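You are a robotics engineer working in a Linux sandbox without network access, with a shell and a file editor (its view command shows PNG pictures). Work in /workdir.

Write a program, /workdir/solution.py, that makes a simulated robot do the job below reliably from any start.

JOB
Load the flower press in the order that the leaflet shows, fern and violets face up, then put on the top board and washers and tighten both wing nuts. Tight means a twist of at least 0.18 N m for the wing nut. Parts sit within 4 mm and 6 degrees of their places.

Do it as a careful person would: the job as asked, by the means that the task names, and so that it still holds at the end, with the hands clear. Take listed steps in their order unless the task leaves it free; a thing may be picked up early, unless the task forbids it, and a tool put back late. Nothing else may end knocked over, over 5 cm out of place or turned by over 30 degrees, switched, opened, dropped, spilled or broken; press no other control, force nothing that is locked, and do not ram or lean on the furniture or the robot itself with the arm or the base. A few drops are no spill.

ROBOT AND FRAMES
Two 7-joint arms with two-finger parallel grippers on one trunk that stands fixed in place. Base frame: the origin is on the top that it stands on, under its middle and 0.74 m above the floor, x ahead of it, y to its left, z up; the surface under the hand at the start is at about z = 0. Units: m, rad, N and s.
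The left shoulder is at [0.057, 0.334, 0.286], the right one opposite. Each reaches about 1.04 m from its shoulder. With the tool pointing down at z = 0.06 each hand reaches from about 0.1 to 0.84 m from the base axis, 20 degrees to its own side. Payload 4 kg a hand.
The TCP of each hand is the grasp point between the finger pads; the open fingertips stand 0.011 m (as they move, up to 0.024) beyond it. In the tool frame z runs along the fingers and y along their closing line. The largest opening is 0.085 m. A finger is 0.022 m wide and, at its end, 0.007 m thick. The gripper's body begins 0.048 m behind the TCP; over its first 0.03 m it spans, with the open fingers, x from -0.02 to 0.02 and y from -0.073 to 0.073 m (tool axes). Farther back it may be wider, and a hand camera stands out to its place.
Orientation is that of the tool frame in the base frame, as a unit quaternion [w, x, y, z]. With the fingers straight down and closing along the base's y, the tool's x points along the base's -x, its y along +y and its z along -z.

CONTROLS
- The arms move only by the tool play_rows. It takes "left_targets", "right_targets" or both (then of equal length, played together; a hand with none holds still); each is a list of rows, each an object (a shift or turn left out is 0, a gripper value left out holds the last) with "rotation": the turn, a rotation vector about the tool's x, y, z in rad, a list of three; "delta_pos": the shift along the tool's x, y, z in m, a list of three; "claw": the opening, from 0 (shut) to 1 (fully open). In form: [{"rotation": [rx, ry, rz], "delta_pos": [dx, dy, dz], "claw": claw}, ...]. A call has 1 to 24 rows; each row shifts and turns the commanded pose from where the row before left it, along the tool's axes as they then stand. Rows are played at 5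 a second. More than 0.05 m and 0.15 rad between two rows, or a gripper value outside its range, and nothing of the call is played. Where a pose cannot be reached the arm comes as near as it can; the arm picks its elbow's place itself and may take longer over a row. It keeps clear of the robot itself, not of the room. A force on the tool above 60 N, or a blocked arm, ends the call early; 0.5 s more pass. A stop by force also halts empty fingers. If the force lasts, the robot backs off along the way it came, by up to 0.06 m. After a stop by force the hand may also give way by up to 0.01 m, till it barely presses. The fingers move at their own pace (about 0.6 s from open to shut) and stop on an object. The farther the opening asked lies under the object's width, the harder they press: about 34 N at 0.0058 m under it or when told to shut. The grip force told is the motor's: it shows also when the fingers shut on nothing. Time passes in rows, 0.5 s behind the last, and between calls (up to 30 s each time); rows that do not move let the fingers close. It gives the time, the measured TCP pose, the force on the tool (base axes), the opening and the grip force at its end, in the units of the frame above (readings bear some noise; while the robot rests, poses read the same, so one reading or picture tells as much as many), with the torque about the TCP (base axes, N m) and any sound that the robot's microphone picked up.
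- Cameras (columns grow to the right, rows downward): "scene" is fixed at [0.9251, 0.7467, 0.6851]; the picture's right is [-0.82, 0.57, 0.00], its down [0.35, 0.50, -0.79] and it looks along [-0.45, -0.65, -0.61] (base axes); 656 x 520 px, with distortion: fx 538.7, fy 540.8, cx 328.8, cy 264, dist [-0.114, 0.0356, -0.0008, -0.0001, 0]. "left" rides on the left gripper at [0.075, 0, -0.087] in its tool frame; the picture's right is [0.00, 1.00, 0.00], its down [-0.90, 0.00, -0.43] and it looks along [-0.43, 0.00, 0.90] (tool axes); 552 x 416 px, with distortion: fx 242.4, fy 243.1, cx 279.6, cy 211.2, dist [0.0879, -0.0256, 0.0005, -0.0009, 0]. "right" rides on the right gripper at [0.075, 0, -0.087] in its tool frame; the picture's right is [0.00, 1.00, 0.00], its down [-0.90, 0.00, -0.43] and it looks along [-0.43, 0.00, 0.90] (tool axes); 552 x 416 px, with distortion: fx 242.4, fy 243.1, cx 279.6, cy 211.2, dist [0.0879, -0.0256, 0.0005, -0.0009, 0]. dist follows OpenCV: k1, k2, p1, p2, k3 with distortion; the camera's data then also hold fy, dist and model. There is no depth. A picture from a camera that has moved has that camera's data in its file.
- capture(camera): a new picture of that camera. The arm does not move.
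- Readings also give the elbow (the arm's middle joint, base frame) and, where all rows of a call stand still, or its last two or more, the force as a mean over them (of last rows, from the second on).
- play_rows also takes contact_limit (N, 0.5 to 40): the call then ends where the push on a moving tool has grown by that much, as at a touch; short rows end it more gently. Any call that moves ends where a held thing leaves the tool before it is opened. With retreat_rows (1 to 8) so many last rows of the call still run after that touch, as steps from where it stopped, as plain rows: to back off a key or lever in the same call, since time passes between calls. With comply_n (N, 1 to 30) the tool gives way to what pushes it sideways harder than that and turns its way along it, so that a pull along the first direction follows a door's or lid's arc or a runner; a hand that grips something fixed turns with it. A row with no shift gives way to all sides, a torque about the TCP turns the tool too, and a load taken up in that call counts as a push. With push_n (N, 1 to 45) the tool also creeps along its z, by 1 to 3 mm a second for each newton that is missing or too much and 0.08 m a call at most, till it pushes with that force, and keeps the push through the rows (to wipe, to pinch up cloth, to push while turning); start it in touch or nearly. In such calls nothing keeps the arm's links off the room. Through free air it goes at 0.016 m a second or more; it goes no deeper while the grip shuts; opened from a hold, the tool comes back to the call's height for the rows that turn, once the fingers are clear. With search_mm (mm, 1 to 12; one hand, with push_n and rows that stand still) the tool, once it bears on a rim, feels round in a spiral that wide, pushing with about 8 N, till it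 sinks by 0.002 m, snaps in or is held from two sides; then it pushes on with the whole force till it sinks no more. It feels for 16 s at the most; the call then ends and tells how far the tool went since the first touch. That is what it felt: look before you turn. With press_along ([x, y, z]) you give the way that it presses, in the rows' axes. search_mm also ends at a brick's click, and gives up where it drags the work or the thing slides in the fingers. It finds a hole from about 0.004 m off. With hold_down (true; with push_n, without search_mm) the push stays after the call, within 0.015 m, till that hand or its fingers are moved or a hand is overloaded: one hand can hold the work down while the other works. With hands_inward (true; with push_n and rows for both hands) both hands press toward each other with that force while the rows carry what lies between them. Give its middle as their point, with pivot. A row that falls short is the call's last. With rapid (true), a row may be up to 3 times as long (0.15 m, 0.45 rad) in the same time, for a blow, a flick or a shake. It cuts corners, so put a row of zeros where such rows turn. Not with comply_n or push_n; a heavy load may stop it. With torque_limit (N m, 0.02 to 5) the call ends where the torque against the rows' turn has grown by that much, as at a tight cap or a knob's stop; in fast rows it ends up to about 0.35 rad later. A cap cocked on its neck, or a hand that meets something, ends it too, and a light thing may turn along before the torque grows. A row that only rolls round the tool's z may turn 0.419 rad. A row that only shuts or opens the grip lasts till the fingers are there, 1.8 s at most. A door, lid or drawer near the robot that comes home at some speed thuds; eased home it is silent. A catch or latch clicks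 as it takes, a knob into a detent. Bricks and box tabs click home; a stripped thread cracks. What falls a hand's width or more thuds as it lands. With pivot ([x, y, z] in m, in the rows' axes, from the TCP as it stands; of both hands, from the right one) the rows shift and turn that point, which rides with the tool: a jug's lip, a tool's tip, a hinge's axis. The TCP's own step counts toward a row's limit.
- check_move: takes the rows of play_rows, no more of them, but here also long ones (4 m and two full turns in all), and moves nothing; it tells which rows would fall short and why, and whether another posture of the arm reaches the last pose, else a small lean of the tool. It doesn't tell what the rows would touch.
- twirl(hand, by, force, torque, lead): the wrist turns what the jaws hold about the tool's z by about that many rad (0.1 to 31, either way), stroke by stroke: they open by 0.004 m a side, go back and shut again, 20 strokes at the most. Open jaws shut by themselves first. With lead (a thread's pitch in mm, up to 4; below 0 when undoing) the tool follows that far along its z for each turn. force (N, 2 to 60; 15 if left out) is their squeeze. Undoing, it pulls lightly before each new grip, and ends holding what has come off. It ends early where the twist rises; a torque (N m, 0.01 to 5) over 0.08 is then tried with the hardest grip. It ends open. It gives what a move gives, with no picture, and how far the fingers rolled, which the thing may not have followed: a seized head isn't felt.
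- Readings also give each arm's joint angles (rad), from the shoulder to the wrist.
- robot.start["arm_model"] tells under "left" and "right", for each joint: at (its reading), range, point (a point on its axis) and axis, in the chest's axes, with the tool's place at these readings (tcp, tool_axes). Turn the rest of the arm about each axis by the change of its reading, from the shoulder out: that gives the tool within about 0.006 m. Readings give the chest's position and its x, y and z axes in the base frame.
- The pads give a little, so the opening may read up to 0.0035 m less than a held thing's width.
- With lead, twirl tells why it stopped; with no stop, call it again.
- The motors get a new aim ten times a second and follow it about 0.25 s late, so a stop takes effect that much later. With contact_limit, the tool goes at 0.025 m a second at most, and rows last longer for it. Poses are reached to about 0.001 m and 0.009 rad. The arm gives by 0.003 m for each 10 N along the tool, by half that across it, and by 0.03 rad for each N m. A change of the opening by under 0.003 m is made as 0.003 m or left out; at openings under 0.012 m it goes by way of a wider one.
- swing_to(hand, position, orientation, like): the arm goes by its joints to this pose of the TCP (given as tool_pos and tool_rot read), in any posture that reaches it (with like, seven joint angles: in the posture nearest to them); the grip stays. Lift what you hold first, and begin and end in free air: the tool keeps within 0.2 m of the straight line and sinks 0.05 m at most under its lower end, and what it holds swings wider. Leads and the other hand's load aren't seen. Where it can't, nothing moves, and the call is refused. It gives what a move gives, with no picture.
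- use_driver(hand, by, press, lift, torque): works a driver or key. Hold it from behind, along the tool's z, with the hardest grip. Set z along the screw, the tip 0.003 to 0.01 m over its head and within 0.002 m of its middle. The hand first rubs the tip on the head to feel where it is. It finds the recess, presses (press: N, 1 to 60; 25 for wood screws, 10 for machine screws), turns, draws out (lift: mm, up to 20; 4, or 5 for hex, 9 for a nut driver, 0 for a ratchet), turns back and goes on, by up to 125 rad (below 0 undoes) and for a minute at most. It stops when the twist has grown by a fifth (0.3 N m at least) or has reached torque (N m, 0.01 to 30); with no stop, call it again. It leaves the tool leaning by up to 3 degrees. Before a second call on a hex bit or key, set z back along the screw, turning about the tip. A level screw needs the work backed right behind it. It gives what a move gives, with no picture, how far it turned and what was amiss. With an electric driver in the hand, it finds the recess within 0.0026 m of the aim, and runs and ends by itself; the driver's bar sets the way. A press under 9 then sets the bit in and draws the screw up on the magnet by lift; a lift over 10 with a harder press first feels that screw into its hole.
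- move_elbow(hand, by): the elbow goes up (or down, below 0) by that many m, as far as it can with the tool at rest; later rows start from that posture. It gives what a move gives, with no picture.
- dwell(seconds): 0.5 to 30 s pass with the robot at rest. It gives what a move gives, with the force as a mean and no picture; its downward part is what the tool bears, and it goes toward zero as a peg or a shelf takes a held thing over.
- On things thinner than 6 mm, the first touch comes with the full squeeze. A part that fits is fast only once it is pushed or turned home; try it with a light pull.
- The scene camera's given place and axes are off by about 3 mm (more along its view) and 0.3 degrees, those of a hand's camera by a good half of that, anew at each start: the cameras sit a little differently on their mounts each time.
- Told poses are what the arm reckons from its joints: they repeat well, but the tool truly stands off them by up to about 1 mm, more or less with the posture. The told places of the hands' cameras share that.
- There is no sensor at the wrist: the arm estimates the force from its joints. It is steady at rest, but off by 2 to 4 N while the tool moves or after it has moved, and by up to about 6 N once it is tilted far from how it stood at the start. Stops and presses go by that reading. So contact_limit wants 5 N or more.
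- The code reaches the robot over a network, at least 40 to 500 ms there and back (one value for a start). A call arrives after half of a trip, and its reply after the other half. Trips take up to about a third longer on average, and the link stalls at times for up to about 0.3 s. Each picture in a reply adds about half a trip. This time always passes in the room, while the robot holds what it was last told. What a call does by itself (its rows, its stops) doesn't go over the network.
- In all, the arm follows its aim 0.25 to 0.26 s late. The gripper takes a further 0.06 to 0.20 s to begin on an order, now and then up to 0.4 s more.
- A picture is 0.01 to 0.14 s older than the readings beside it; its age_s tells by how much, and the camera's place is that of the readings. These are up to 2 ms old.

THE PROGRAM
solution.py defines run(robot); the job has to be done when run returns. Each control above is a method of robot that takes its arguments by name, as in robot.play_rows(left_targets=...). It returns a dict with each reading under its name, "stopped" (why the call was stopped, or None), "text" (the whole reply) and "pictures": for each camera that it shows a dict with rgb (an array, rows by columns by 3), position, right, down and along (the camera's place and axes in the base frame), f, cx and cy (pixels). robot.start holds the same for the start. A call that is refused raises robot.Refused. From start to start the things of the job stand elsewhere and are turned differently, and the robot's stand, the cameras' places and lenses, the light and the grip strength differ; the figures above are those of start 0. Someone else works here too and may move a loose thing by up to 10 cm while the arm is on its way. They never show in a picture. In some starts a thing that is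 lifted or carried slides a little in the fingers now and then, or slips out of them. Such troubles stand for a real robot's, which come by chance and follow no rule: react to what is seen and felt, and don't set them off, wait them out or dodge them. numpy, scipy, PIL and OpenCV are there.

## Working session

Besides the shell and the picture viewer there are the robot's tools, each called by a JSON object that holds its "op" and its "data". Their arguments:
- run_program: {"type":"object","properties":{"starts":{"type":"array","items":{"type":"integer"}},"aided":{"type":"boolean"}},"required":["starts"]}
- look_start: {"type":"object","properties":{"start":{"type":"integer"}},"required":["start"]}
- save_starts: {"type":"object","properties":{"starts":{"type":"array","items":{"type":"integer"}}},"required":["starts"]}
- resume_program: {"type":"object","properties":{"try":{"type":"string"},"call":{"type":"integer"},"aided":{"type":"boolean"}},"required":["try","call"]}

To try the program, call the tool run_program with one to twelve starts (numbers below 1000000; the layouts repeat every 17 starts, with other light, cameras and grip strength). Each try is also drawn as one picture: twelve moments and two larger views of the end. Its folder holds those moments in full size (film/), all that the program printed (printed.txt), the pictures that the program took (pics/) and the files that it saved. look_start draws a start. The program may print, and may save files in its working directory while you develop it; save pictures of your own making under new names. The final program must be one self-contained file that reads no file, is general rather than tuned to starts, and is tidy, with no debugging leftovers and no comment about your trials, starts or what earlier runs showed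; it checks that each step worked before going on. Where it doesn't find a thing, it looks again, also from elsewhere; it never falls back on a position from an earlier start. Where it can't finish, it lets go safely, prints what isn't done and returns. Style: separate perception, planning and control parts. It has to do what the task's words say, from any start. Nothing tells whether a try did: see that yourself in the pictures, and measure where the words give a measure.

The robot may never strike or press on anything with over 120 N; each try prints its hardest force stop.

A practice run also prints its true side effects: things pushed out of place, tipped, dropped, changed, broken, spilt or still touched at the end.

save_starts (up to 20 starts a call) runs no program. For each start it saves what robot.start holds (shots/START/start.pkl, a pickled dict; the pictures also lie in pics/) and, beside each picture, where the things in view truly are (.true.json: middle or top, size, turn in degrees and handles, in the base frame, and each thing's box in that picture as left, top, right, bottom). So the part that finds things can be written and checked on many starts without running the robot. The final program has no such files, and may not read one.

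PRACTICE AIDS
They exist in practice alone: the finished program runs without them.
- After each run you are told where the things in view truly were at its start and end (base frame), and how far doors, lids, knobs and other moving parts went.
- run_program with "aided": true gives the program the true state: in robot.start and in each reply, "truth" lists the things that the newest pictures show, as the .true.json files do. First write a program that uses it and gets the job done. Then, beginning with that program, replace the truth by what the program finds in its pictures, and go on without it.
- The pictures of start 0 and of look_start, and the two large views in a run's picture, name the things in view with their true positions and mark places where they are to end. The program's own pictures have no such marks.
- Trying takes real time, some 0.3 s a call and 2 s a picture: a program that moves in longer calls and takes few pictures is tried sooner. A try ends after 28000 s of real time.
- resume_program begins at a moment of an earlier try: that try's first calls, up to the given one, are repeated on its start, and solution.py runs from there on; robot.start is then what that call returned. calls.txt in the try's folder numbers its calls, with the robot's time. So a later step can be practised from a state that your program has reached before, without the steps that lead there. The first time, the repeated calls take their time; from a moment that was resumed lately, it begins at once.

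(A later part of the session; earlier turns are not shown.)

View /workdir/runs/029_start7/film.png

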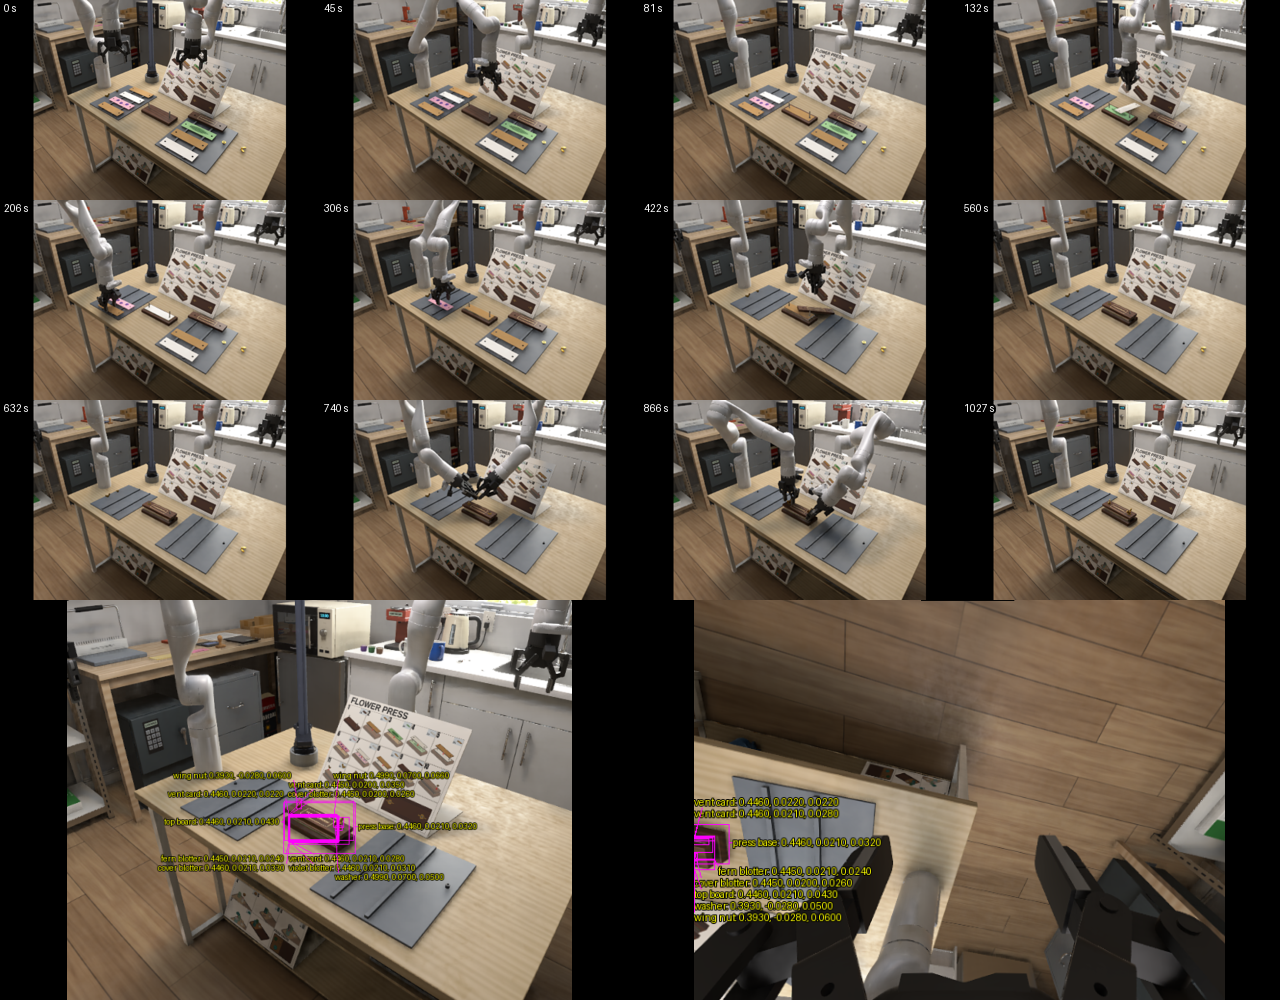

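```bash
cd /workdir && cut -c1-200 runs/029_start7/trace.txt | awk '/@call.*tighten/{n++} n>=1' | grep -v "has_gone_on\|stop stopped" | head -120
```

```text
 823.8 w 1557 @call 582 tighten 0
 825.8 w 1559 begin  -> Opt(left [444.7  22.9 115. ][44.6  0.   0. ] c2) 
 825.8 w 1560 measure_press V121 -> True <press base [444.8  22.5  20. ] y44.6 t0.0 r0 s1.00>
 830.4 w 1564 settle left [510.3  87.2  75.7][44.6 35.   0. ] -> None err [0.  0.1 0.3][ 0.  -0.1 -0.2]
 832.3 w 1566 lower left [510.3  87.2  53.7][44.6 35.   0. ] -> -0.0006 err [-0.3 -0.3 -0.6][0.1 0.  0.1] F[0.4, -1.9, 1.1]
 838.7 w 1573 begin  -> Opt(right [393.6 -98.1 154. ][270.   0.   0.] c0) 
 840.4 w 1577 seen_on_stud (V122,V123) wing nut 0 -> <wing nut [393.8 -27.2  55.3] y141.3 t0.0 r0 s0.67> 
 840.4 w 1577 measure_nut_on_stud right 0 -> <wing nut [393.8 -27.2  55.3] y141.3 t0.0 r0 s0.67> 
 845.4 w 1582 begin  -> Opt(right [393.8 -27.2 118.5][141.3   0.    0. ] c1) 
 850.1 w 1587 settle right [393.8 -27.2 100.5][141.3   0.    0. ] -> None err [-0.3  0.4 -0.3][-0.1  0.2 -0.2]
 851.9 w 1588 lower right [393.8 -27.2  78.5][141.3   0.    0. ] -> -0.0001 err [ 0.4  0.1 -0.1][-0.1  0.2 -0.2] F[-2.2, -2.1, 1.3]
 853.9 w 1597 spin right 0.1104 0.0000 -> None [394.1 -26.8  78.6][-225.    -0.     0.1] gap 0.0137 Tz -0.05 F [-3.5, -0.4, 0.2] j7 -1.189
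 858.4 w 1604 spin right -3.1416 0.0480 -> None [392.5 -27.7  77.6][-45.2  -0.1  -0. ] gap 0.0485 Tz -0.06 F [-1.0, -0.1, -0.2] j7 0.738
 862.2 w 1633 spin right 3.1416 0.0000 -> None [392.2 -27.   77.6][-224.8   -0.2    0.2] gap 0.0137 Tz -0.01 F [-2.1, -1.5, 0.3] j7 -0.719
 865.8 w 1641 spin right -3.1416 0.0480 -> None [394.  -27.8  78.1][-45.    0.2   0.1] gap 0.0485 Tz -0.05 F [-1.8, 0.0, 1.0] j7 0.754
 869.2 w 1666 spin right 3.1416 0.0000 -> None [391.9 -27.1  77.5][-224.9   -0.2    0.2] gap 0.0137 Tz 0.01 F [-2.9, -1.6, 0.9] j7 -0.723
 872.7 w 1675 spin right -3.1416 0.0480 -> None [393.5 -27.4  78. ][-44.9   0.1  -0.2] gap 0.0485 Tz 0.08 F [-1.7, 0.3, -0.5] j7 0.75
 876.2 w 1700 spin right 3.1416 0.0000 -> None [392.5 -26.7  77.6][-225.1   -0.3    0. ] gap 0.0137 Tz -0.1 F [-0.5, -0.3, -0.6] j7 -0.724
 879.6 w 1707 spin right -3.1416 0.0480 -> None [393.8 -27.7  78.5][-45.   -0.1  -0.3] gap 0.0485 Tz -0.19 F [-1.2, 0.6, -0.7] j7 0.745
 884.4 w 1743 spin right 3.1416 0.0000 -> None [394.2 -27.5  78.1][-224.6   -0.4   -0. ] gap 0.0137 Tz -0.06 F [-2.2, -0.2, 0.8] j7 -0.719
 888.6 w 1753 spin right -3.1416 0.0480 -> None [392.8 -27.6  78.8][-45.   -0.1  -0. ] gap 0.0485 Tz -0.08 F [-3.3, 0.3, 1.0] j7 0.747
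 893.0 w 1786 spin right 3.1416 0.0000 -> None [392.8 -27.   78.5][-225.2    0.    -0. ] gap 0.0137 Tz 0.02 F [-2.5, -1.8, 0.7] j7 -0.731
 896.9 w 1798 spin right -3.1416 0.0480 -> None [393.1 -27.5  78.2][-45.2   0.   -0. ] gap 0.0485 Tz 0.06 F [-0.8, -0.6, 1.6] j7 0.747
 900.5 w 1826 spin right 3.1416 0.0000 -> None [392.3 -27.   78. ][-225.    -0.3    0. ] gap 0.0137 Tz -0.16 F [-3.2, -2.3, 2.1] j7 -0.723
 904.1 w 1843 spin right -3.1416 0.0480 -> None [393.3 -28.1  78.6][-45.    0.   -0.1] gap 0.0485 Tz -0.03 F [-2.3, 0.3, 1.0] j7 0.75
 907.5 w 1884 spin right 3.1416 0.0000 -> None [391.8 -27.2  78. ][-225.2   -0.1   -0.1] gap 0.0137 Tz 0.01 F [-1.5, -1.1, 1.0] j7 -0.731
 911.0 w 1893 spin right -3.1416 0.0480 -> None [394.  -27.5  78.9][-44.9   0.   -0. ] gap 0.0485 Tz -0.07 F [-1.4, -0.4, -1.5] j7 0.754
 914.9 w 1920 spin right 3.1416 0.0000 -> None [392.8 -27.1  78.4][-225.    -0.1   -0. ] gap 0.0133 Tz -0.07 F [-3.0, 0.0, 0.3] j7 -0.728
 918.5 w 1961 spin right -3.1416 0.0480 -> None [393.7 -27.   78.3][-45.   -0.   -0.3] gap 0.0485 Tz -0.03 F [-0.9, -1.0, 1.4] j7 0.747
 922.0 w 2000 spin right 3.1416 0.0000 -> None [392.5 -27.4  78.5][-225.    -0.2   -0.2] gap 0.0129 Tz -0.05 F [-2.5, 1.0, 1.2] j7 -0.726
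 925.6 w 2032 spin right -3.1416 0.0480 -> None [393.4 -27.9  78.5][-44.8   0.   -0.1] gap 0.0477 Tz -0.27 F [-0.7, -0.1, 1.3] j7 0.754
 927.3 w 2046 spin right 3.1416 0.0000 -> stopped in row 3 (right hand): the torque grew by the amount asked; the commanded pose is now the measured one [391.8 -28.6  78.2][-52.8   0.2   0.2] gap 0.01
 928.3 w 2053 spin right -0.2000 -> None [392.2 -28.3  78.3][-41.7   0.2   0.2] gap 0.0129 Tz -0.12 F [-1.9, -1.1, 1.5] j7 0.843
 932.1 w 2075 twist right -> -0.0600 
 936.5 w 2106 spin right 0.8000 -> None [392.7 -28.6  78.2][-87.2   0.    0.2] gap 0.0129 Tz 0.02 F [-2.9, -2.0, 2.0] j7 0.159
 939.8 w 2141 spin right 2.4057 0.0000 -> None [393.  -28.3  77.8][-224.8   -0.1    0.1] gap 0.0129 Tz -0.1 F [-0.7, 0.2, 1.4] j7 -0.946
 944.2 w 2191 spin right -3.1416 0.0480 -> None [393.5 -28.   78.1][-45.1   0.   -0. ] gap 0.0481 Tz -0.05 F [-0.7, -2.2, 0.7] j7 0.801
 948.6 w 2243 spin right 3.1416 0.0000 -> None [393.3 -28.5  78. ][-224.9   -0.2   -0.1] gap 0.0129 Tz -0.02 F [-2.4, -0.4, 0.4] j7 -0.667
 952.8 w 2255 spin right -3.1416 0.0480 -> None [392.6 -28.2  78.5][-45.2  -0.1  -0. ] gap 0.0481 Tz -0.07 F [-1.4, 0.0, 0.3] j7 0.801
 956.5 w 2286 spin right 3.1416 0.0000 -> stopped in row 9 (right hand): the torque grew by the amount asked; the commanded pose is now the measured one [391.6 -26.2  78.4][-220.9   -0.2    0.3] gap 0
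 957.5 w 2294 spin right -0.2000 -> None [391.1 -26.5  78.4][-209.3   -0.3    0.3] gap 0.0129 Tz -0.19 F [-1.1, -1.6, -0.1] j7 -0.452
 961.3 w 2318 twist right -> -0.1667 
 962.9 w 2329 spin right 0.8000 -> stopped in row 3 (right hand): the torque grew by the amount asked; the commanded pose is now the measured one [390.7 -25.4  78.2][-214.7   -0.4    0.4] gap 0.0129 T
 966.7 w 2354 twist right -> 0.1300 
 966.7 w 2354 turn_tight right 0.1104 -> None [390.7 -25.4  78.2][-214.7   -0.4    0.4]
 970.2 w 2364     move_elbow None 
 974.3 w 2367 begin  -> Opt(right [323.6 -28.1 154. ][180.   0.   0.] c0) 
 976.0 w 2371 seen_on_stud (V124,V125) wing nut 0 -> <wing nut [392.5 -26.   49.9] y164.3 t0.0 r0 s0.62> 
 976.0 w 2371 measure_nut_on_stud right 0 -> <wing nut [392.5 -26.   49.9] y164.3 t0.0 r0 s0.62> 
 984.1 w 2385 tighten False 0 -> None ======
 984.1 w 2385 @call 656 tighten 1
 993.7 w 2396 begin  -> Opt(right [444.8  22.5 115. ][224.6   0.    0. ] c7) 
 993.7 w 2397 measure_press V126 -> True <press base [445.9  22.4  20. ] y42.7 t0.0 r0 s1.00>
 993.7 w 2397 !! tighten False 1 NoWay the right arm finds no free way
 996.8 w 2400 begin  -> Opt(right [445.9  22.4 115. ][222.7   0.    0. ] c0) 
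 996.8 w 2401 measure_press V127 -> True <press base [445.6  22.6  20. ] y42.7 t0.0 r0 s0.92>
 996.8 w 2401 seen_on_stud (V127) wing nut 1 -> <wing nut [498.6  71.2  58.5] y132.7 t0.0 r0 s0.72> 
 999.1 w 2403 begin  -> Opt(right [445.6  22.6 115. ][222.7   0.    0. ] c7) 
 999.1 w 2404 measure_press V128 -> True <press base [445.6  22.5  20. ] y42.7 t0.0 r0 s1.00>
 999.1 w 2404 !! tighten True 1 NoWay the right arm finds no free way
1001.4 w 2406 begin  -> Opt(right [445.6  22.5 115. ][222.7   0.    0. ] c0) 
1001.4 w 2407 measure_press V129 -> True <press base [445.6  22.3  20. ] y42.7 t0.0 r0 s1.00>
1001.4 w 2407 seen_on_stud (V129) wing nut 1 -> <wing nut [498.6  71.   59.8] y132.3 t0.0 r0 s0.72> 
1003.7 w 2410 begin  -> Opt(right [445.6  22.3 115. ][222.7   0.    0. ] c7) 
1003.7 w 2410 measure_press V130 -> True <press base [445.5  22.3  20. ] y42.7 t0.0 r0 s1.00>
1003.7 w 2410 !! tighten True 1 NoWay the right arm finds no free way
1006.0 w 2412 begin  -> Opt(right [445.5  22.3 115. ][222.7   0.    0. ] c0) 
1006.0 w 2413 measure_press V131 -> True <press base [445.5  22.3  20. ] y42.7 t0.0 r0 s1.00>
1006.0 w 2413 seen_on_stud (V131) wing nut 1 -> <wing nut [498.7  71.   58.3] y132.3 t0.0 r0 s0.71> 
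1008.3 w 2415 begin  -> Opt(right [445.5  22.3 115. ][222.7   0.    0. ] c7) 
1008.3 w 2416 measure_press V132 -> True <press base [445.5  22.5  20. ] y42.7 t0.0 r0 s1.00>
1008.3 w 2416 !! tighten True 1 NoWay the right arm finds no free way
1010.6 w 2419 begin  -> Opt(right [445.5  22.5 115. ][222.7   0.    0. ] c0) 
1010.6 w 2419 measure_press V133 -> True <press base [445.5  22.6  20. ] y42.7 t0.0 r0 s1.00>
1010.6 w 2419 seen_on_stud (V133) wing nut 1 -> <wing nut [498.7  71.1  58.8] y132.3 t0.0 r0 s0.72> 
1012.9 w 2422 begin  -> Opt(right [445.5  22.6 115. ][222.7   0.    0. ] c7) 
1012.9 w 2423 measure_press V134 -> True <press base [445.8  22.7  20. ] y42.7 t0.0 r0 s1.00>
1012.9 w 2423 !! tighten True 1 NoWay the right arm finds no free way
1015.1 w 2425 begin  -> Opt(right [445.8  22.7 115. ][222.7   0.    0. ] c0) 
1015.1 w 2426 measure_press V135 -> True <press base [445.7  22.6  20. ] y42.7 t0.0 r0 s0.92>
1015.1 w 2426 seen_on_stud (V135) wing nut 1 -> <wing nut [498.8  71.3  58.4] y132.4 t0.0 r0 s0.72> 
1017.5 w 2428 begin  -> Opt(right [445.7  22.6 115. ][222.7   0.    0. ] c7) 
1017.5 w 2429 measure_press V136 -> True <press base [445.7  22.6  20. ] y42.7 t0.0 r0 s0.92>
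1017.5 w 2429 !! tighten True 1 NoWay the right arm finds no free way
1019.8 w 2432 begin  -> Opt(right [445.7  22.6 115. ][222.7   0.    0. ] c0) 
1019.8 w 2432 measure_press V137 -> True <press base [445.5  22.4  20. ] y42.7 t0.0 r0 s1.00>
1019.8 w 2433 seen_on_stud (V137) wing nut 1 -> <wing nut [498.6  71.2  58.9] y132.6 t0.0 r0 s0.71> 
1022.1 w 2435 begin  -> Opt(right [445.5  22.4 115. ][222.7   0.    0. ] c7) 
1022.1 w 2436 measure_press V138 -> True <press base [445.5  22.4  20. ] y42.7 t0.0 r0 s1.00>
1022.1 w 2436 !! tighten True 1 NoWay the right arm finds no free way
```

```bash
cd /workdir && cat dev/exp2.py; for r in 026 027 028; do echo == $r; cut -c1-220 runs/${r}_start8/trace.txt | tail -62 | grep -v "^ *[0-9.]* *begin"; done | head -190
```

```text
def tru(w):
    w.look(); return [(t['centre'],t['yaw']) for t in LOG[-1][1].get('truth',[]) if t['name'] in('wing nut','press base')]
def rr(a,per=0.415):
    n=int(np.ceil(abs(a)/per)); return [{"rotation":[0.0,0.0,a/n]}]*n
def st(w): return (round(np.degrees(w.pose[3]),1),np.round(w.pose[:3]*1000,1).tolist(),w.gap,w.reading('wrist_torque')[2],w.reading('wrist_force'),w.reading('joint angles')[6])
def main_resume(robot):
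    job=Job(robot); restore(job,STATE); hands=job.hands
    for a in job.arms: a.command=a.pose
    end=0; job.recover(); studs=studs_of(job.layout.press)
    w=max(job.arms,key=lambda arm:(studs[end]-studs[1-end])@unit(shoulder(arm.side)-studs[end]))
    T('t0'); w.call('dwell',seconds=3); T('idle')
    w.other.park()
    S=np.radians(165)
    def get_on():
        nut=hands.measure_nut_on_stud(w,end)
        at=np.array([*nut.position[:2],job.layout.stack_top+WASHER_THICKNESS+0.0045+fingertip_depth(0.014)])
        ps=[np.array([*at,nut.yaw+t,0,0]) for t in (0,np.pi)]
        p=min(ps,key=lambda p:abs(reference_posture(w.side,p[None])[4][0]%(2*np.pi)-np.pi-w.side*S/2))
        w.travel(raised(p,0.04),0.048); w.settle(raised(p,0.025)); w.lower(p); T('on',st(w),tru(w))
    get_on()
    stroke=[{"claw":0.018/MAX_GAP},*rr(S),{"claw":0.048/MAX_GAP},*rr(-S)]
    for k in range(3):
        r=w.play(stroke); T('free stroke',r['stopped'],st(w)); T('   ',tru(w))
    w.rise(0.06); T('up'); w.call('dwell',seconds=2); T('idle')
    w.park()
    hands.hold_press(w.other,end); T('held'); w.call('dwell',seconds=2); T('idle held')
    get_on()
    for k in range(2):
        r=w.play(stroke,torque_limit=0.3); T('held stroke',r['stopped'],st(w)); T('   ',tru(w))
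        if r['stopped']: break
    w.set_gap(0.048); w.command=w.pose; w.rise(0.06); w.other.let_go(0.02); w.other.rise(0.08); T('end'); w.call('dwell',seconds=2); T('idle')
G['main']=main_resume
== 026
 959.8 close_on right Grasp([ 448.  -103.4   53.7][106.1 -35.    0. ] feel=False c2) -> None gap 0.054 F 24.5 J [ 0.1  0.8  0.   1.9 -0.9  0.8 -0.7]
 965.3 seen_on_stud (V27,V28) wing nut 1 -> <wing nut [403.   54.3  57.4] y-165.6 t0.0 r0 s0.69> 
 965.3 measure_nut_on_stud left 1 -> <wing nut [403.   54.3  57.4] y-165.6 t0.0 r0 s0.69> 
 969.1 settle left [403.   54.3 109.8][-255.6    0.     0. ] -> None err [-0.2 -0.2  0.2][-0.1 -0.1  0.2]
 970.7 lower left [403.   54.3  87.8][-255.6    0.     0. ] -> -0.0000 err [-0.2 -0.6 -0. ][-0.1 -0.1  0.1] F[-1.2, 1.7, -2.6]
 973.8 shut left 0.0360 -> None gap 0.0359 F 24.3 [403.4  53.8  88.2][104.3   0.    0.2]
 973.8 close_on left Grasp([403.   54.3  87.8][-255.6    0.     0. ] feel=False c0) -> None gap 0.0359 F 24.3 J [ 0.5  0.6 -0.2  1.8  0.2  0.7  0.5]
 973.8     twirl None 
1038.2 twirl 15.708 6 None [403.8  54.1  85.5][284.2  -0.5   0.1] 0.054 [([0.423, -0.015, 0.032], 106.0), ([0.442, -0.084, 0.06], 143.0), ([0.403, 0.055, 0.063], 15.0)]
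1039.2     move_elbow None 
1044.4 seen_on_stud (V30,V31) wing nut 1 -> <wing nut [402.6  55.   55.2] y-164.7 t0.0 r0 s0.69> 
1044.4 measure_nut_on_stud left 1 -> <wing nut [402.6  55.   55.2] y-164.7 t0.0 r0 s0.69> 
1051.5 settle left [402.6  55.  107.6][-254.7    0.     0. ] -> None err [-0.3 -0.4 -0.1][-0.4 -0.  -0.2]
1053.2 lower left [402.6  55.   85.6][-254.7    0.     0. ] -> 0.0001 err [-0.1 -0.1  0.1][-0.1  0.   0.3] F[-0.3, 3.0, -1.6]
1056.2 shut left 0.0360 -> None gap 0.0359 F 24.6 [402.8  55.   85.4][465.2   0.    0.3]
1056.2 close_on left Grasp([402.6  55.   85.6][-254.7    0.     0. ] feel=False c0) -> None gap 0.0359 F 24.6 J [ 0.5  0.6 -0.3  1.8  0.3  0.7  0.4]
1056.2     twirl None 
1121.2 twirl 15.708 6 None [403.6  54.5  82.1][645.   -0.4   0.4] 0.054 [([0.423, -0.015, 0.032], 106.0), ([0.442, -0.084, 0.06], 143.0), ([0.403, 0.055, 0.061], -164.0)]
1122.4     move_elbow None 
1127.6 seen_on_stud (V33,V34) wing nut 1 -> <wing nut [403.   55.   51.5] y-164.1 t0.0 r0 s0.65> 
1127.6 measure_nut_on_stud left 1 -> <wing nut [403.   55.   51.5] y-164.1 t0.0 r0 s0.65> 
1133.2 settle left [403.   55.  103.9][-254.1    0.     0. ] -> None err [-0.3 -0.1  0.5][-0.1  0.1 -0.1]
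1134.8 lower left [403.   55.   81.9][-254.1    0.     0. ] -> 0.0000 err [-0.1  0.3  0. ][-0.1  0.   0.3] F[0.0, 1.3, -0.4]
1137.6 shut left 0.0360 -> None gap 0.0359 F 24.1 [403.1  55.4  82.2][825.8   0.    0.3]
1137.6 close_on left Grasp([403.   55.   81.9][-254.1    0.     0. ] feel=False c0) -> None gap 0.0359 F 24.1 J [ 0.5  0.6 -0.3  1.8  0.2  0.7  0.4]
1137.6     twirl the grip shut on nothing 
1171.3 twirl 5.603 3 the grip shut on nothing [404.7  54.9  77.6][745.7  -0.4   0.2] 0.0127 [([0.423, -0.015, 0.032], 105.0), ([0.442, -0.084, 0.06], 143.0), ([0.404, 0.054, 0.06], -132.0)]
1175.2 seen_on_stud (V36,V37) wing nut 1 -> <wing nut [402.4  55.5  52.9] y-132.9 t0.0 r0 s0.63> 
1175.2 measure_nut_on_stud left 1 -> <wing nut [402.4  55.5  52.9] y-132.9 t0.0 r0 s0.63> 
1185.6 noise 0.5 ([0.062, -0.202], [0.004, 0.089], [-0.3, -0.1, -2.1])
1207.4 noise 3 ([0.063, -0.045], [0.005, 0.053], [-0.3, -0.1, -2.1])
1217.1 ccw ([0.068, -0.208], [0.004, 0.107], [-0.7, 1.7, -1.1])
1227.0 cw ([0.062, -0.214], [0.004, 0.097], [-1.1, 2.5, -2.0])
1228.6 settle left [402.4  55.5 103.1][47.1  0.   0. ] -> None err [ 0.2 -0.4 -0.1][ 0.2  0.  -0. ]
1230.2 lower left [402.4  55.5  81.1][47.1  0.   0. ] -> -0.0006 err [-0.6 -0.  -0.6][-0.4  0.  -0. ] F[-1.2, 1.5, -1.2]
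1233.6 shut left 0.0140 -> None gap 0.0135 F 22.7 [402.8  55.   81.1][766.8  -0.    0.3]
1233.6 close_on left Grasp([402.4  55.5  81.1][47.1  0.   0. ] feel=False c0) -> None gap 0.0135 F 22.7 J [ 0.3  0.7 -0.6  1.8  0.5  0.8  1.2]
1242.5 shut ([0.148, -0.156], [0.01, 0.164], [-1.6, 3.2, -0.9])
1252.4 step 0 759.4 0.0135 ([0.227, 0.061], [0.01, 0.167], [1.1, -0.9, 0.3]) [([0.422, -0.014, 0.032], 106.0), ([0.442, -0.083, 0.06], 143.0), ([0.402, 0.056, 0.06], -132.0)]
1262.3 step 1 751.8 0.0132 ([0.045, -0.078], [0.011, 0.128], [-0.4, 1.0, -2.5]) [([0.422, -0.014, 0.032], 106.0), ([0.442, -0.083, 0.06], 143.0), ([0.402, 0.056, 0.06], -132.0)]
1272.2 step 2 745.0 0.0127 ([0.148, -0.058], [0.041, 0.169], [0.8, 1.1, 0.8]) [([0.422, -0.014, 0.032], 106.0), ([0.442, -0.083, 0.06], 143.0), ([0.403, 0.056, 0.06], -133.0)]
1282.2 step 3 737.6 0.0127 ([0.399, -0.09], [0.059, 0.185], [1.3, 0.2, -2.3]) [([0.422, -0.014, 0.032], 106.0), ([0.442, -0.083, 0.06], 143.0), ([0.403, 0.056, 0.06], -140.0)]
1292.2 step 4 730.6 0.0132 ([0.534, -0.139], [0.077, 0.115], [-0.6, -0.1, -1.2]) [([0.422, -0.014, 0.032], 105.0), ([0.442, -0.083, 0.06], 143.0), ([0.403, 0.056, 0.06], -146.0)]
1302.1 step 5 723.0 0.0132 ([0.2, 0.052], [0.059, 0.139], [2.4, -0.3, -1.6]) [([0.422, -0.014, 0.032], 106.0), ([0.441, -0.083, 0.06], 143.0), ([0.402, 0.056, 0.06], -154.0)]
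1312.0 step 6 715.8 0.0132 ([0.34, -0.102], [0.09, 0.127], [-0.8, -0.2, -3.3]) [([0.422, -0.014, 0.032], 106.0), ([0.442, -0.083, 0.06], 143.0), ([0.403, 0.056, 0.06], -161.0)]
1322.0 step 7 708.4 0.0135 ([0.404, -0.065], [0.048, 0.143], [2.8, 1.4, -1.3]) [([0.422, -0.014, 0.032], 106.0), ([0.441, -0.083, 0.06], 143.0), ([0.403, 0.056, 0.06], -169.0)]
1331.9 step 8 701.2 0.0135 ([0.385, -0.152], [0.063, 0.115], [1.3, 0.3, -0.8]) [([0.422, -0.013, 0.032], 105.0), ([0.441, -0.083, 0.06], 143.0), ([0.403, 0.056, 0.06], -176.0)]
1341.9 step 9 693.7 0.0143 ([0.444, -0.071], [0.085, 0.082], [2.3, 1.1, -2.9]) [([0.422, -0.014, 0.032], 105.0), ([0.441, -0.083, 0.06], 143.0), ([0.403, 0.056, 0.06], 177.0)]
1351.8 step 10 686.3 0.0149 ([0.804, -0.175], [0.032, 0.071], [0.3, -0.6, -2.3]) [([0.423, -0.013, 0.032], 105.0), ([0.441, -0.083, 0.06], 143.0), ([0.404, 0.056, 0.06], 172.0)]
1361.9 step 11 678.5 0.014 ([0.576, -0.086], [0.047, 0.159], [2.2, 3.6, -3.0]) [([0.423, -0.014, 0.032], 105.0), ([0.441, -0.083, 0.06], 143.0), ([0.404, 0.056, 0.06], 163.0)]
1372.4 step 12 671.2 0.0159 ([0.595, -0.111], [0.055, 0.138], [2.5, 3.2, -1.1]) [([0.423, -0.014, 0.032], 105.0), ([0.442, -0.083, 0.06], 143.0), ([0.404, 0.056, 0.06], 158.0)]
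1382.8 step 13 663.9 0.0173 ([0.712, -0.228], [0.055, 0.133], [0.7, 0.4, -1.5]) [([0.423, -0.014, 0.032], 105.0), ([0.442, -0.083, 0.06], 142.0), ([0.405, 0.056, 0.06], 152.0)]
1393.8 open ([0.125, -0.082], [0.005, 0.015], [-1.4, -0.7, -1.0])
1395.0     move_elbow None 
== 027
 715.0 measure_nut_on_stud right 0 -> <wing nut [443.8 -82.1  54. ] y-135.4 t0.0 r0 s0.65> 
 718.9 settle right [443.8 -82.1 104.2][-135.4    0.     0. ] -> None err [0.5 0.6 0.1][-0.1 -0.3 -0. ]
 720.5 lower right [443.8 -82.1  82.2][-135.4    0.     0. ] -> -0.0001 err [ 0.2 -0.1 -0.1][-0.1 -0.3 -0. ] F[1.9, 0.0, 0.2]
 724.9 set 0.017 ([0.03, 0.03, 17.3], [0.0, 0.05, 0.0]) [107.0, -135.0, -164.0]
 731.9 undone -43.9 ([-0.08, 0.03, 17.5], [0.0, 0.05, 0.0]) [107.0, -64.0, -164.0]
 737.5 back -95.6 ([0.07, 0.3, 17.5], [0.0, 0.28, 0.0]) [107.0, -64.0, -164.0]
 741.8 step 0 -101.0 1.2 ([-0.0, 0.63, 18.1], [0.0, 0.39, 0.0]) [107.0, -68.0, -164.0]
 746.2 step 1 -107.0 0.9 ([0.05, 1.1, 18.1], [0.0, 0.29, 0.0]) [107.0, -74.0, -164.0]
 750.6 step 2 -112.6 0.6 ([-0.04, 1.2, 18.1], [0.01, 0.08, 0.0]) [107.0, -80.0, -164.0]
 755.0 step 3 -118.3 0.9 ([-0.03, 1.1, 18.1], [0.0, 0.36, 0.0]) [107.0, -85.0, -164.0]
 759.8 step 4 -123.9 0.1 ([0.02, 0.07, 17.3], [0.01, 0.05, 0.0]) [107.0, -101.0, -164.0]
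 764.2 step 5 -129.9 0.2 ([-0.04, 0.0, 17.3], [0.0, 0.0, 0.0]) [107.0, -101.0, -164.0]
 769.2 step 6 -135.5 0.1 ([-0.1, 0.0, 18.4], [0.0, 0.0, 0.0]) [107.0, -110.0, -164.0]
 773.5 step 7 -141.0 0.1 ([-0.08, 0.07, 18.4], [0.0, 0.05, 0.0]) [107.0, -110.0, -164.0]
 778.4 step 8 -146.9 0.1 ([-0.05, 0.07, 16.7], [0.0, 0.05, 0.0]) [107.0, -118.0, -164.0]
 783.4 step 9 -152.7 0.0 ([-0.0, 0.1, 17.3], [0.0, 0.08, 0.0]) [107.0, -124.0, -164.0]
 788.4 step 10 -158.3 0.4 ([-0.03, 0.07, 16.7], [0.01, 0.05, 0.0]) [107.0, -128.0, -164.0]
 793.2 step 11 -163.7 12.8 ([-0.04, 0.6, 17.5], [0.0, 0.0, 0.0]) [107.0, -132.0, -164.0]
 798.1 step 12 -169.1 13.7 ([-0.06, 0.7, 17.3], [0.0, 0.14, 0.0]) [107.0, -139.0, -164.0]
 803.0 step 13 -175.0 19.7 ([0.01, 0.1, 16.7], [0.0, 0.08, 0.0]) [107.0, -146.0, -164.0]
 807.9 step 14 -180.5 20.6 ([-0.01, 1.27, 17.3], [0.0, 0.25, 0.0]) [106.0, -150.0, -164.0]
 812.9 step 15 -186.8 0.1 ([-0.01, 0.07, 15.9], [0.01, 0.05, 0.0]) [106.0, -160.0, -164.0]
 817.2 step 16 -192.7 3.0 ([0.12, 2.83, 17.5], [0.0, 0.34, 0.0]) [106.0, -160.0, -164.0]
 822.1 step 17 -198.3 0.0 ([-0.08, 0.07, 18.9], [0.0, 0.05, 0.0]) [106.0, -170.0, -164.0]
 827.0 step 18 -203.8 10.4 ([0.01, 0.03, 16.7], [0.0, 0.05, 0.0]) [106.0, -177.0, -164.0]
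 831.3 step 19 -209.9 2.6 ([0.02, 2.5, 18.1], [0.0, 0.33, 0.0]) [106.0, -177.0, -164.0]
 836.2 step 20 -215.3 10.9 ([0.03, 0.8, 16.7], [0.01, 0.24, 0.0]) [106.0, 175.0, -164.0]
 841.2 step 21 -221.5 0.1 ([0.01, 0.2, 17.3], [0.0, 0.22, 0.0]) [106.0, 170.0, -164.0]
 846.5 open ([0.02, 0.1, 31.3], [0.0, 0.08, 0.0])
 851.6 seen_on_stud (V27,V28) wing nut 0 -> <wing nut [442.5 -82.2  48.8] y169.8 t0.0 r0 s0.66> 
 851.6 measure_nut_on_stud right 0 -> <wing nut [442.5 -82.2  48.8] y169.8 t0.0 r0 s0.66> 
 854.1 settle right [442.5 -82.2  99. ][169.8   0.    0. ] -> None err [ 0.2 -0.2  0.2][-0.1 -0.1 -0.1]
 855.7 lower right [442.5 -82.2  77. ][169.8   0.    0. ] -> -0.0007 err [-0.2  0.8 -0.7][-0.1 -0.1 -0.1] F[1.5, -0.9, -0.5]
 860.1 set 0.021 ([-0.07, 0.07, 21.3], [0.0, 0.05, 0.0]) [106.0, 170.0, -164.0]
 867.2 undone -98.6 ([0.02, 0.03, 21.9], [0.0, 0.05, 0.0]) [107.0, -130.0, -164.0]
 872.7 back -150.2 ([-0.04, 0.07, 21.9], [0.0, 0.05, 0.0]) [107.0, -130.0, -164.0]
 877.1 step 0 -155.8 0.0 ([0.02, 0.1, 21.9], [0.0, 0.0, 0.0]) [107.0, -130.0, -164.0]
 881.6 step 1 -161.4 0.1 ([-0.03, 0.03, 21.9], [0.0, 0.05, 0.0]) [107.0, -130.0, -164.0]
 885.9 step 2 -167.3 0.2 ([-0.03, 0.0, 21.9], [0.0, 0.0, 0.0]) [107.0, -130.0, -164.0]
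 890.8 step 3 -173.1 0.1 ([0.01, 0.07, 21.9], [0.0, 0.05, 0.0]) [106.0, -141.0, -165.0]
 895.2 step 4 -178.9 0.0 ([0.1, 0.17, 21.9], [0.0, 0.17, 0.0]) [106.0, -141.0, -165.0]
 900.3 step 5 -184.7 0.1 ([-0.0, 0.07, 21.3], [0.0, 0.05, 0.0]) [106.0, -149.0, -164.0]
 905.6 step 6 -190.3 0.0 ([-0.09, 0.1, 20.8], [0.0, 0.0, 0.0]) [106.0, -157.0, -164.0]
 910.0 step 7 -196.1 1.0 ([0.07, 1.67, 21.7], [0.0, 0.21, 0.14]) [106.0, -157.0, -164.0]
 914.8 step 8 -201.4 0.0 ([0.04, 0.13, 20.0], [0.0, 0.09, 0.0]) [106.0, -167.0, -165.0]
 919.2 step 9 -207.2 4.1 ([0.1, 3.33, 21.9], [0.0, 0.25, 0.0]) [106.0, -167.0, -165.0]
 924.1 step 10 -212.8 0.1 ([-0.05, 0.03, 20.5], [0.0, 0.05, 0.0]) [106.0, -178.0, -165.0]
 929.1 step 11 -218.7 0.0 ([0.03, 0.0, 20.8], [0.0, 0.0, 0.0]) [106.0, 177.0, -165.0]
 933.5 step 12 -224.5 3.1 ([-0.01, 0.1, 20.8], [0.0, 0.0, 0.0]) [106.0, 171.0, -165.0]
 938.6 step 13 -230.1 0.4 ([-0.12, 0.03, 21.3], [0.0, 0.05, 0.0]) [106.0, 163.0, -164.0]
 943.0 step 14 -236.1 0.1 ([-0.01, 0.57, 21.6], [0.0, 0.17, 0.0]) [106.0, 163.0, -164.0]
 948.6 step 15 -242.0 0.5 ([-0.02, 0.63, 21.3], [0.0, 0.19, 0.0]) [106.0, 156.0, -165.0]
 953.4 step 16 -246.9 12.2 ([0.06, 1.27, 21.6], [0.0, 0.05, 0.0]) [106.0, 152.0, -165.0]
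 958.4 step 17 -252.4 13.3 ([0.01, 1.43, 21.6], [0.0, 0.24, 0.0]) [106.0, 146.0, -165.0]
 963.3 step 18 -258.2 12.8 ([0.21, 5.03, 21.03], [0.21, 5.92, 0.38]) [106.0, 140.0, -164.0]
 968.1 step 19 -264.1 13.5 ([-0.02, 1.17, 21.6], [0.0, 0.21, 0.0]) [106.0, 135.0, -165.0]
 973.0 step 20 -270.3 1.2 ([-0.02, 1.43, 21.6], [0.0, 0.34, 0.0]) [106.0, 129.0, -165.0]
 978.1 step 21 -275.7 0.1 ([0.03, 0.4, 20.8], [0.0, 0.08, 0.0]) [106.0, 122.0, -165.0]
 983.5 open ([0.01, 0.03, 34.8], [0.0, 0.05, 0.0])
== 028
 488.5 w  799 t0
 488.5 w  802     dwell None 
 492.2 w  802 idle
 500.6 w  810 begin  -> Opt(right [ 444.7 -150.3  154. ][270.   0.   0.] c0) 
 501.8 w  813 seen_on_stud (V0,V1) wing nut 0 -> <wing nut [443.8 -80.5  55.7] y-160.1 t0.0 r0 s0.69> 
 501.8 w  813 measure_nut_on_stud right 0 -> <wing nut [443.8 -80.5  55.7] y-160.1 t0.0 r0 s0.69> 
 506.5 w  817 settle right [443.8 -80.5 103.5][19.9  0.   0. ] -> None err [-0.  -0.2 -0.9][ 0.  -0.2  0.2]
 508.1 w  819 lower right [443.8 -80.5  78.5][19.9  0.   0. ] -> -0.0002 err [-0.2 -0.2 -0.2][ 0.  -0.2  0.2] F[2.3, 0.0, 1.0]
 508.1 w  819 on (np.float64(19.9), [443.6, -80.7, 78.3], 0.0475, -0.04, [2.3, 0.0, 1.0], 2.414) [([0.423, -0.011, 0.032], 107.0), ([0.445, -0.08, 0.066], -160.0), ([0.402, 0.057, 0.066], -164.0)]
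 514.3 w  836 free stroke None (np.float64(19.9), [445.3, -81.3, 78.8], 0.0481, 0.14, [1.3, -0.4, -0.8], 2.059)
 514.3 w  837     [([0.424, -0.011, 0.032], 107.0), ([0.445, -0.08, 0.065], 68.0), ([0.402, 0.057, 0.066], -164.0)]
 520.7 w  864 free stroke None (np.float64(19.7), [443.7, -80.9, 78.7], 0.0483, -0.06, [0.8, -0.3, -1.4], 2.053)
 520.7 w  864     [([0.424, -0.01, 0.032], 107.0), ([0.445, -0.079, 0.065], -112.0), ([0.403, 0.059, 0.066], -164.0)]
 520.7 w  876     stop stopped in row 4 (right hand): the held thing left the tool; the commanded pose is now the measured one
 522.6 w  876 free stroke stopped in row 4 (right hand): the held thing left the tool; the commanded pose is now the measured one (np.float64(-27.2), [444.0, -80.2, 78.4], 0.0181, 0.0, [1.3, 0.4, -1.1], 1.606)
 522.6 w  877     [([0.426, -0.011, 0.032], 107.0), ([0.447, -0.079, 0.065], -174.0), ([0.405, 0.058, 0.066], -164.0)]
Traceback (most recent call last):
  File "solution.py", line 2329, in run
    try: (G.get('main') or _run)(Spy(robot))
         ~~~~~~~~~~~~~~~~~~~~~~~^^^^^^^^^^^^
  File "solution.py", line 2360, in main_resume
    w.rise(0.06); T('up'); w.call('dwell',seconds=2); T('idle')
    ~~~~~~^^^^^^
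  File "solution.py", line 1412, in rise
    self.go(raised(self.command, height), gap=gap)
    ~~~~~~~^^^^^^^^^^^^^^^^^^^^^^^^^^^^^^^^^^^^^^^
  File "solution.py", line 1409, in go
    raise Trouble(f"the {self.name} arm was stopped: {stopped}")
<run_path>.Trouble: the right arm was stopped: it fell short
```

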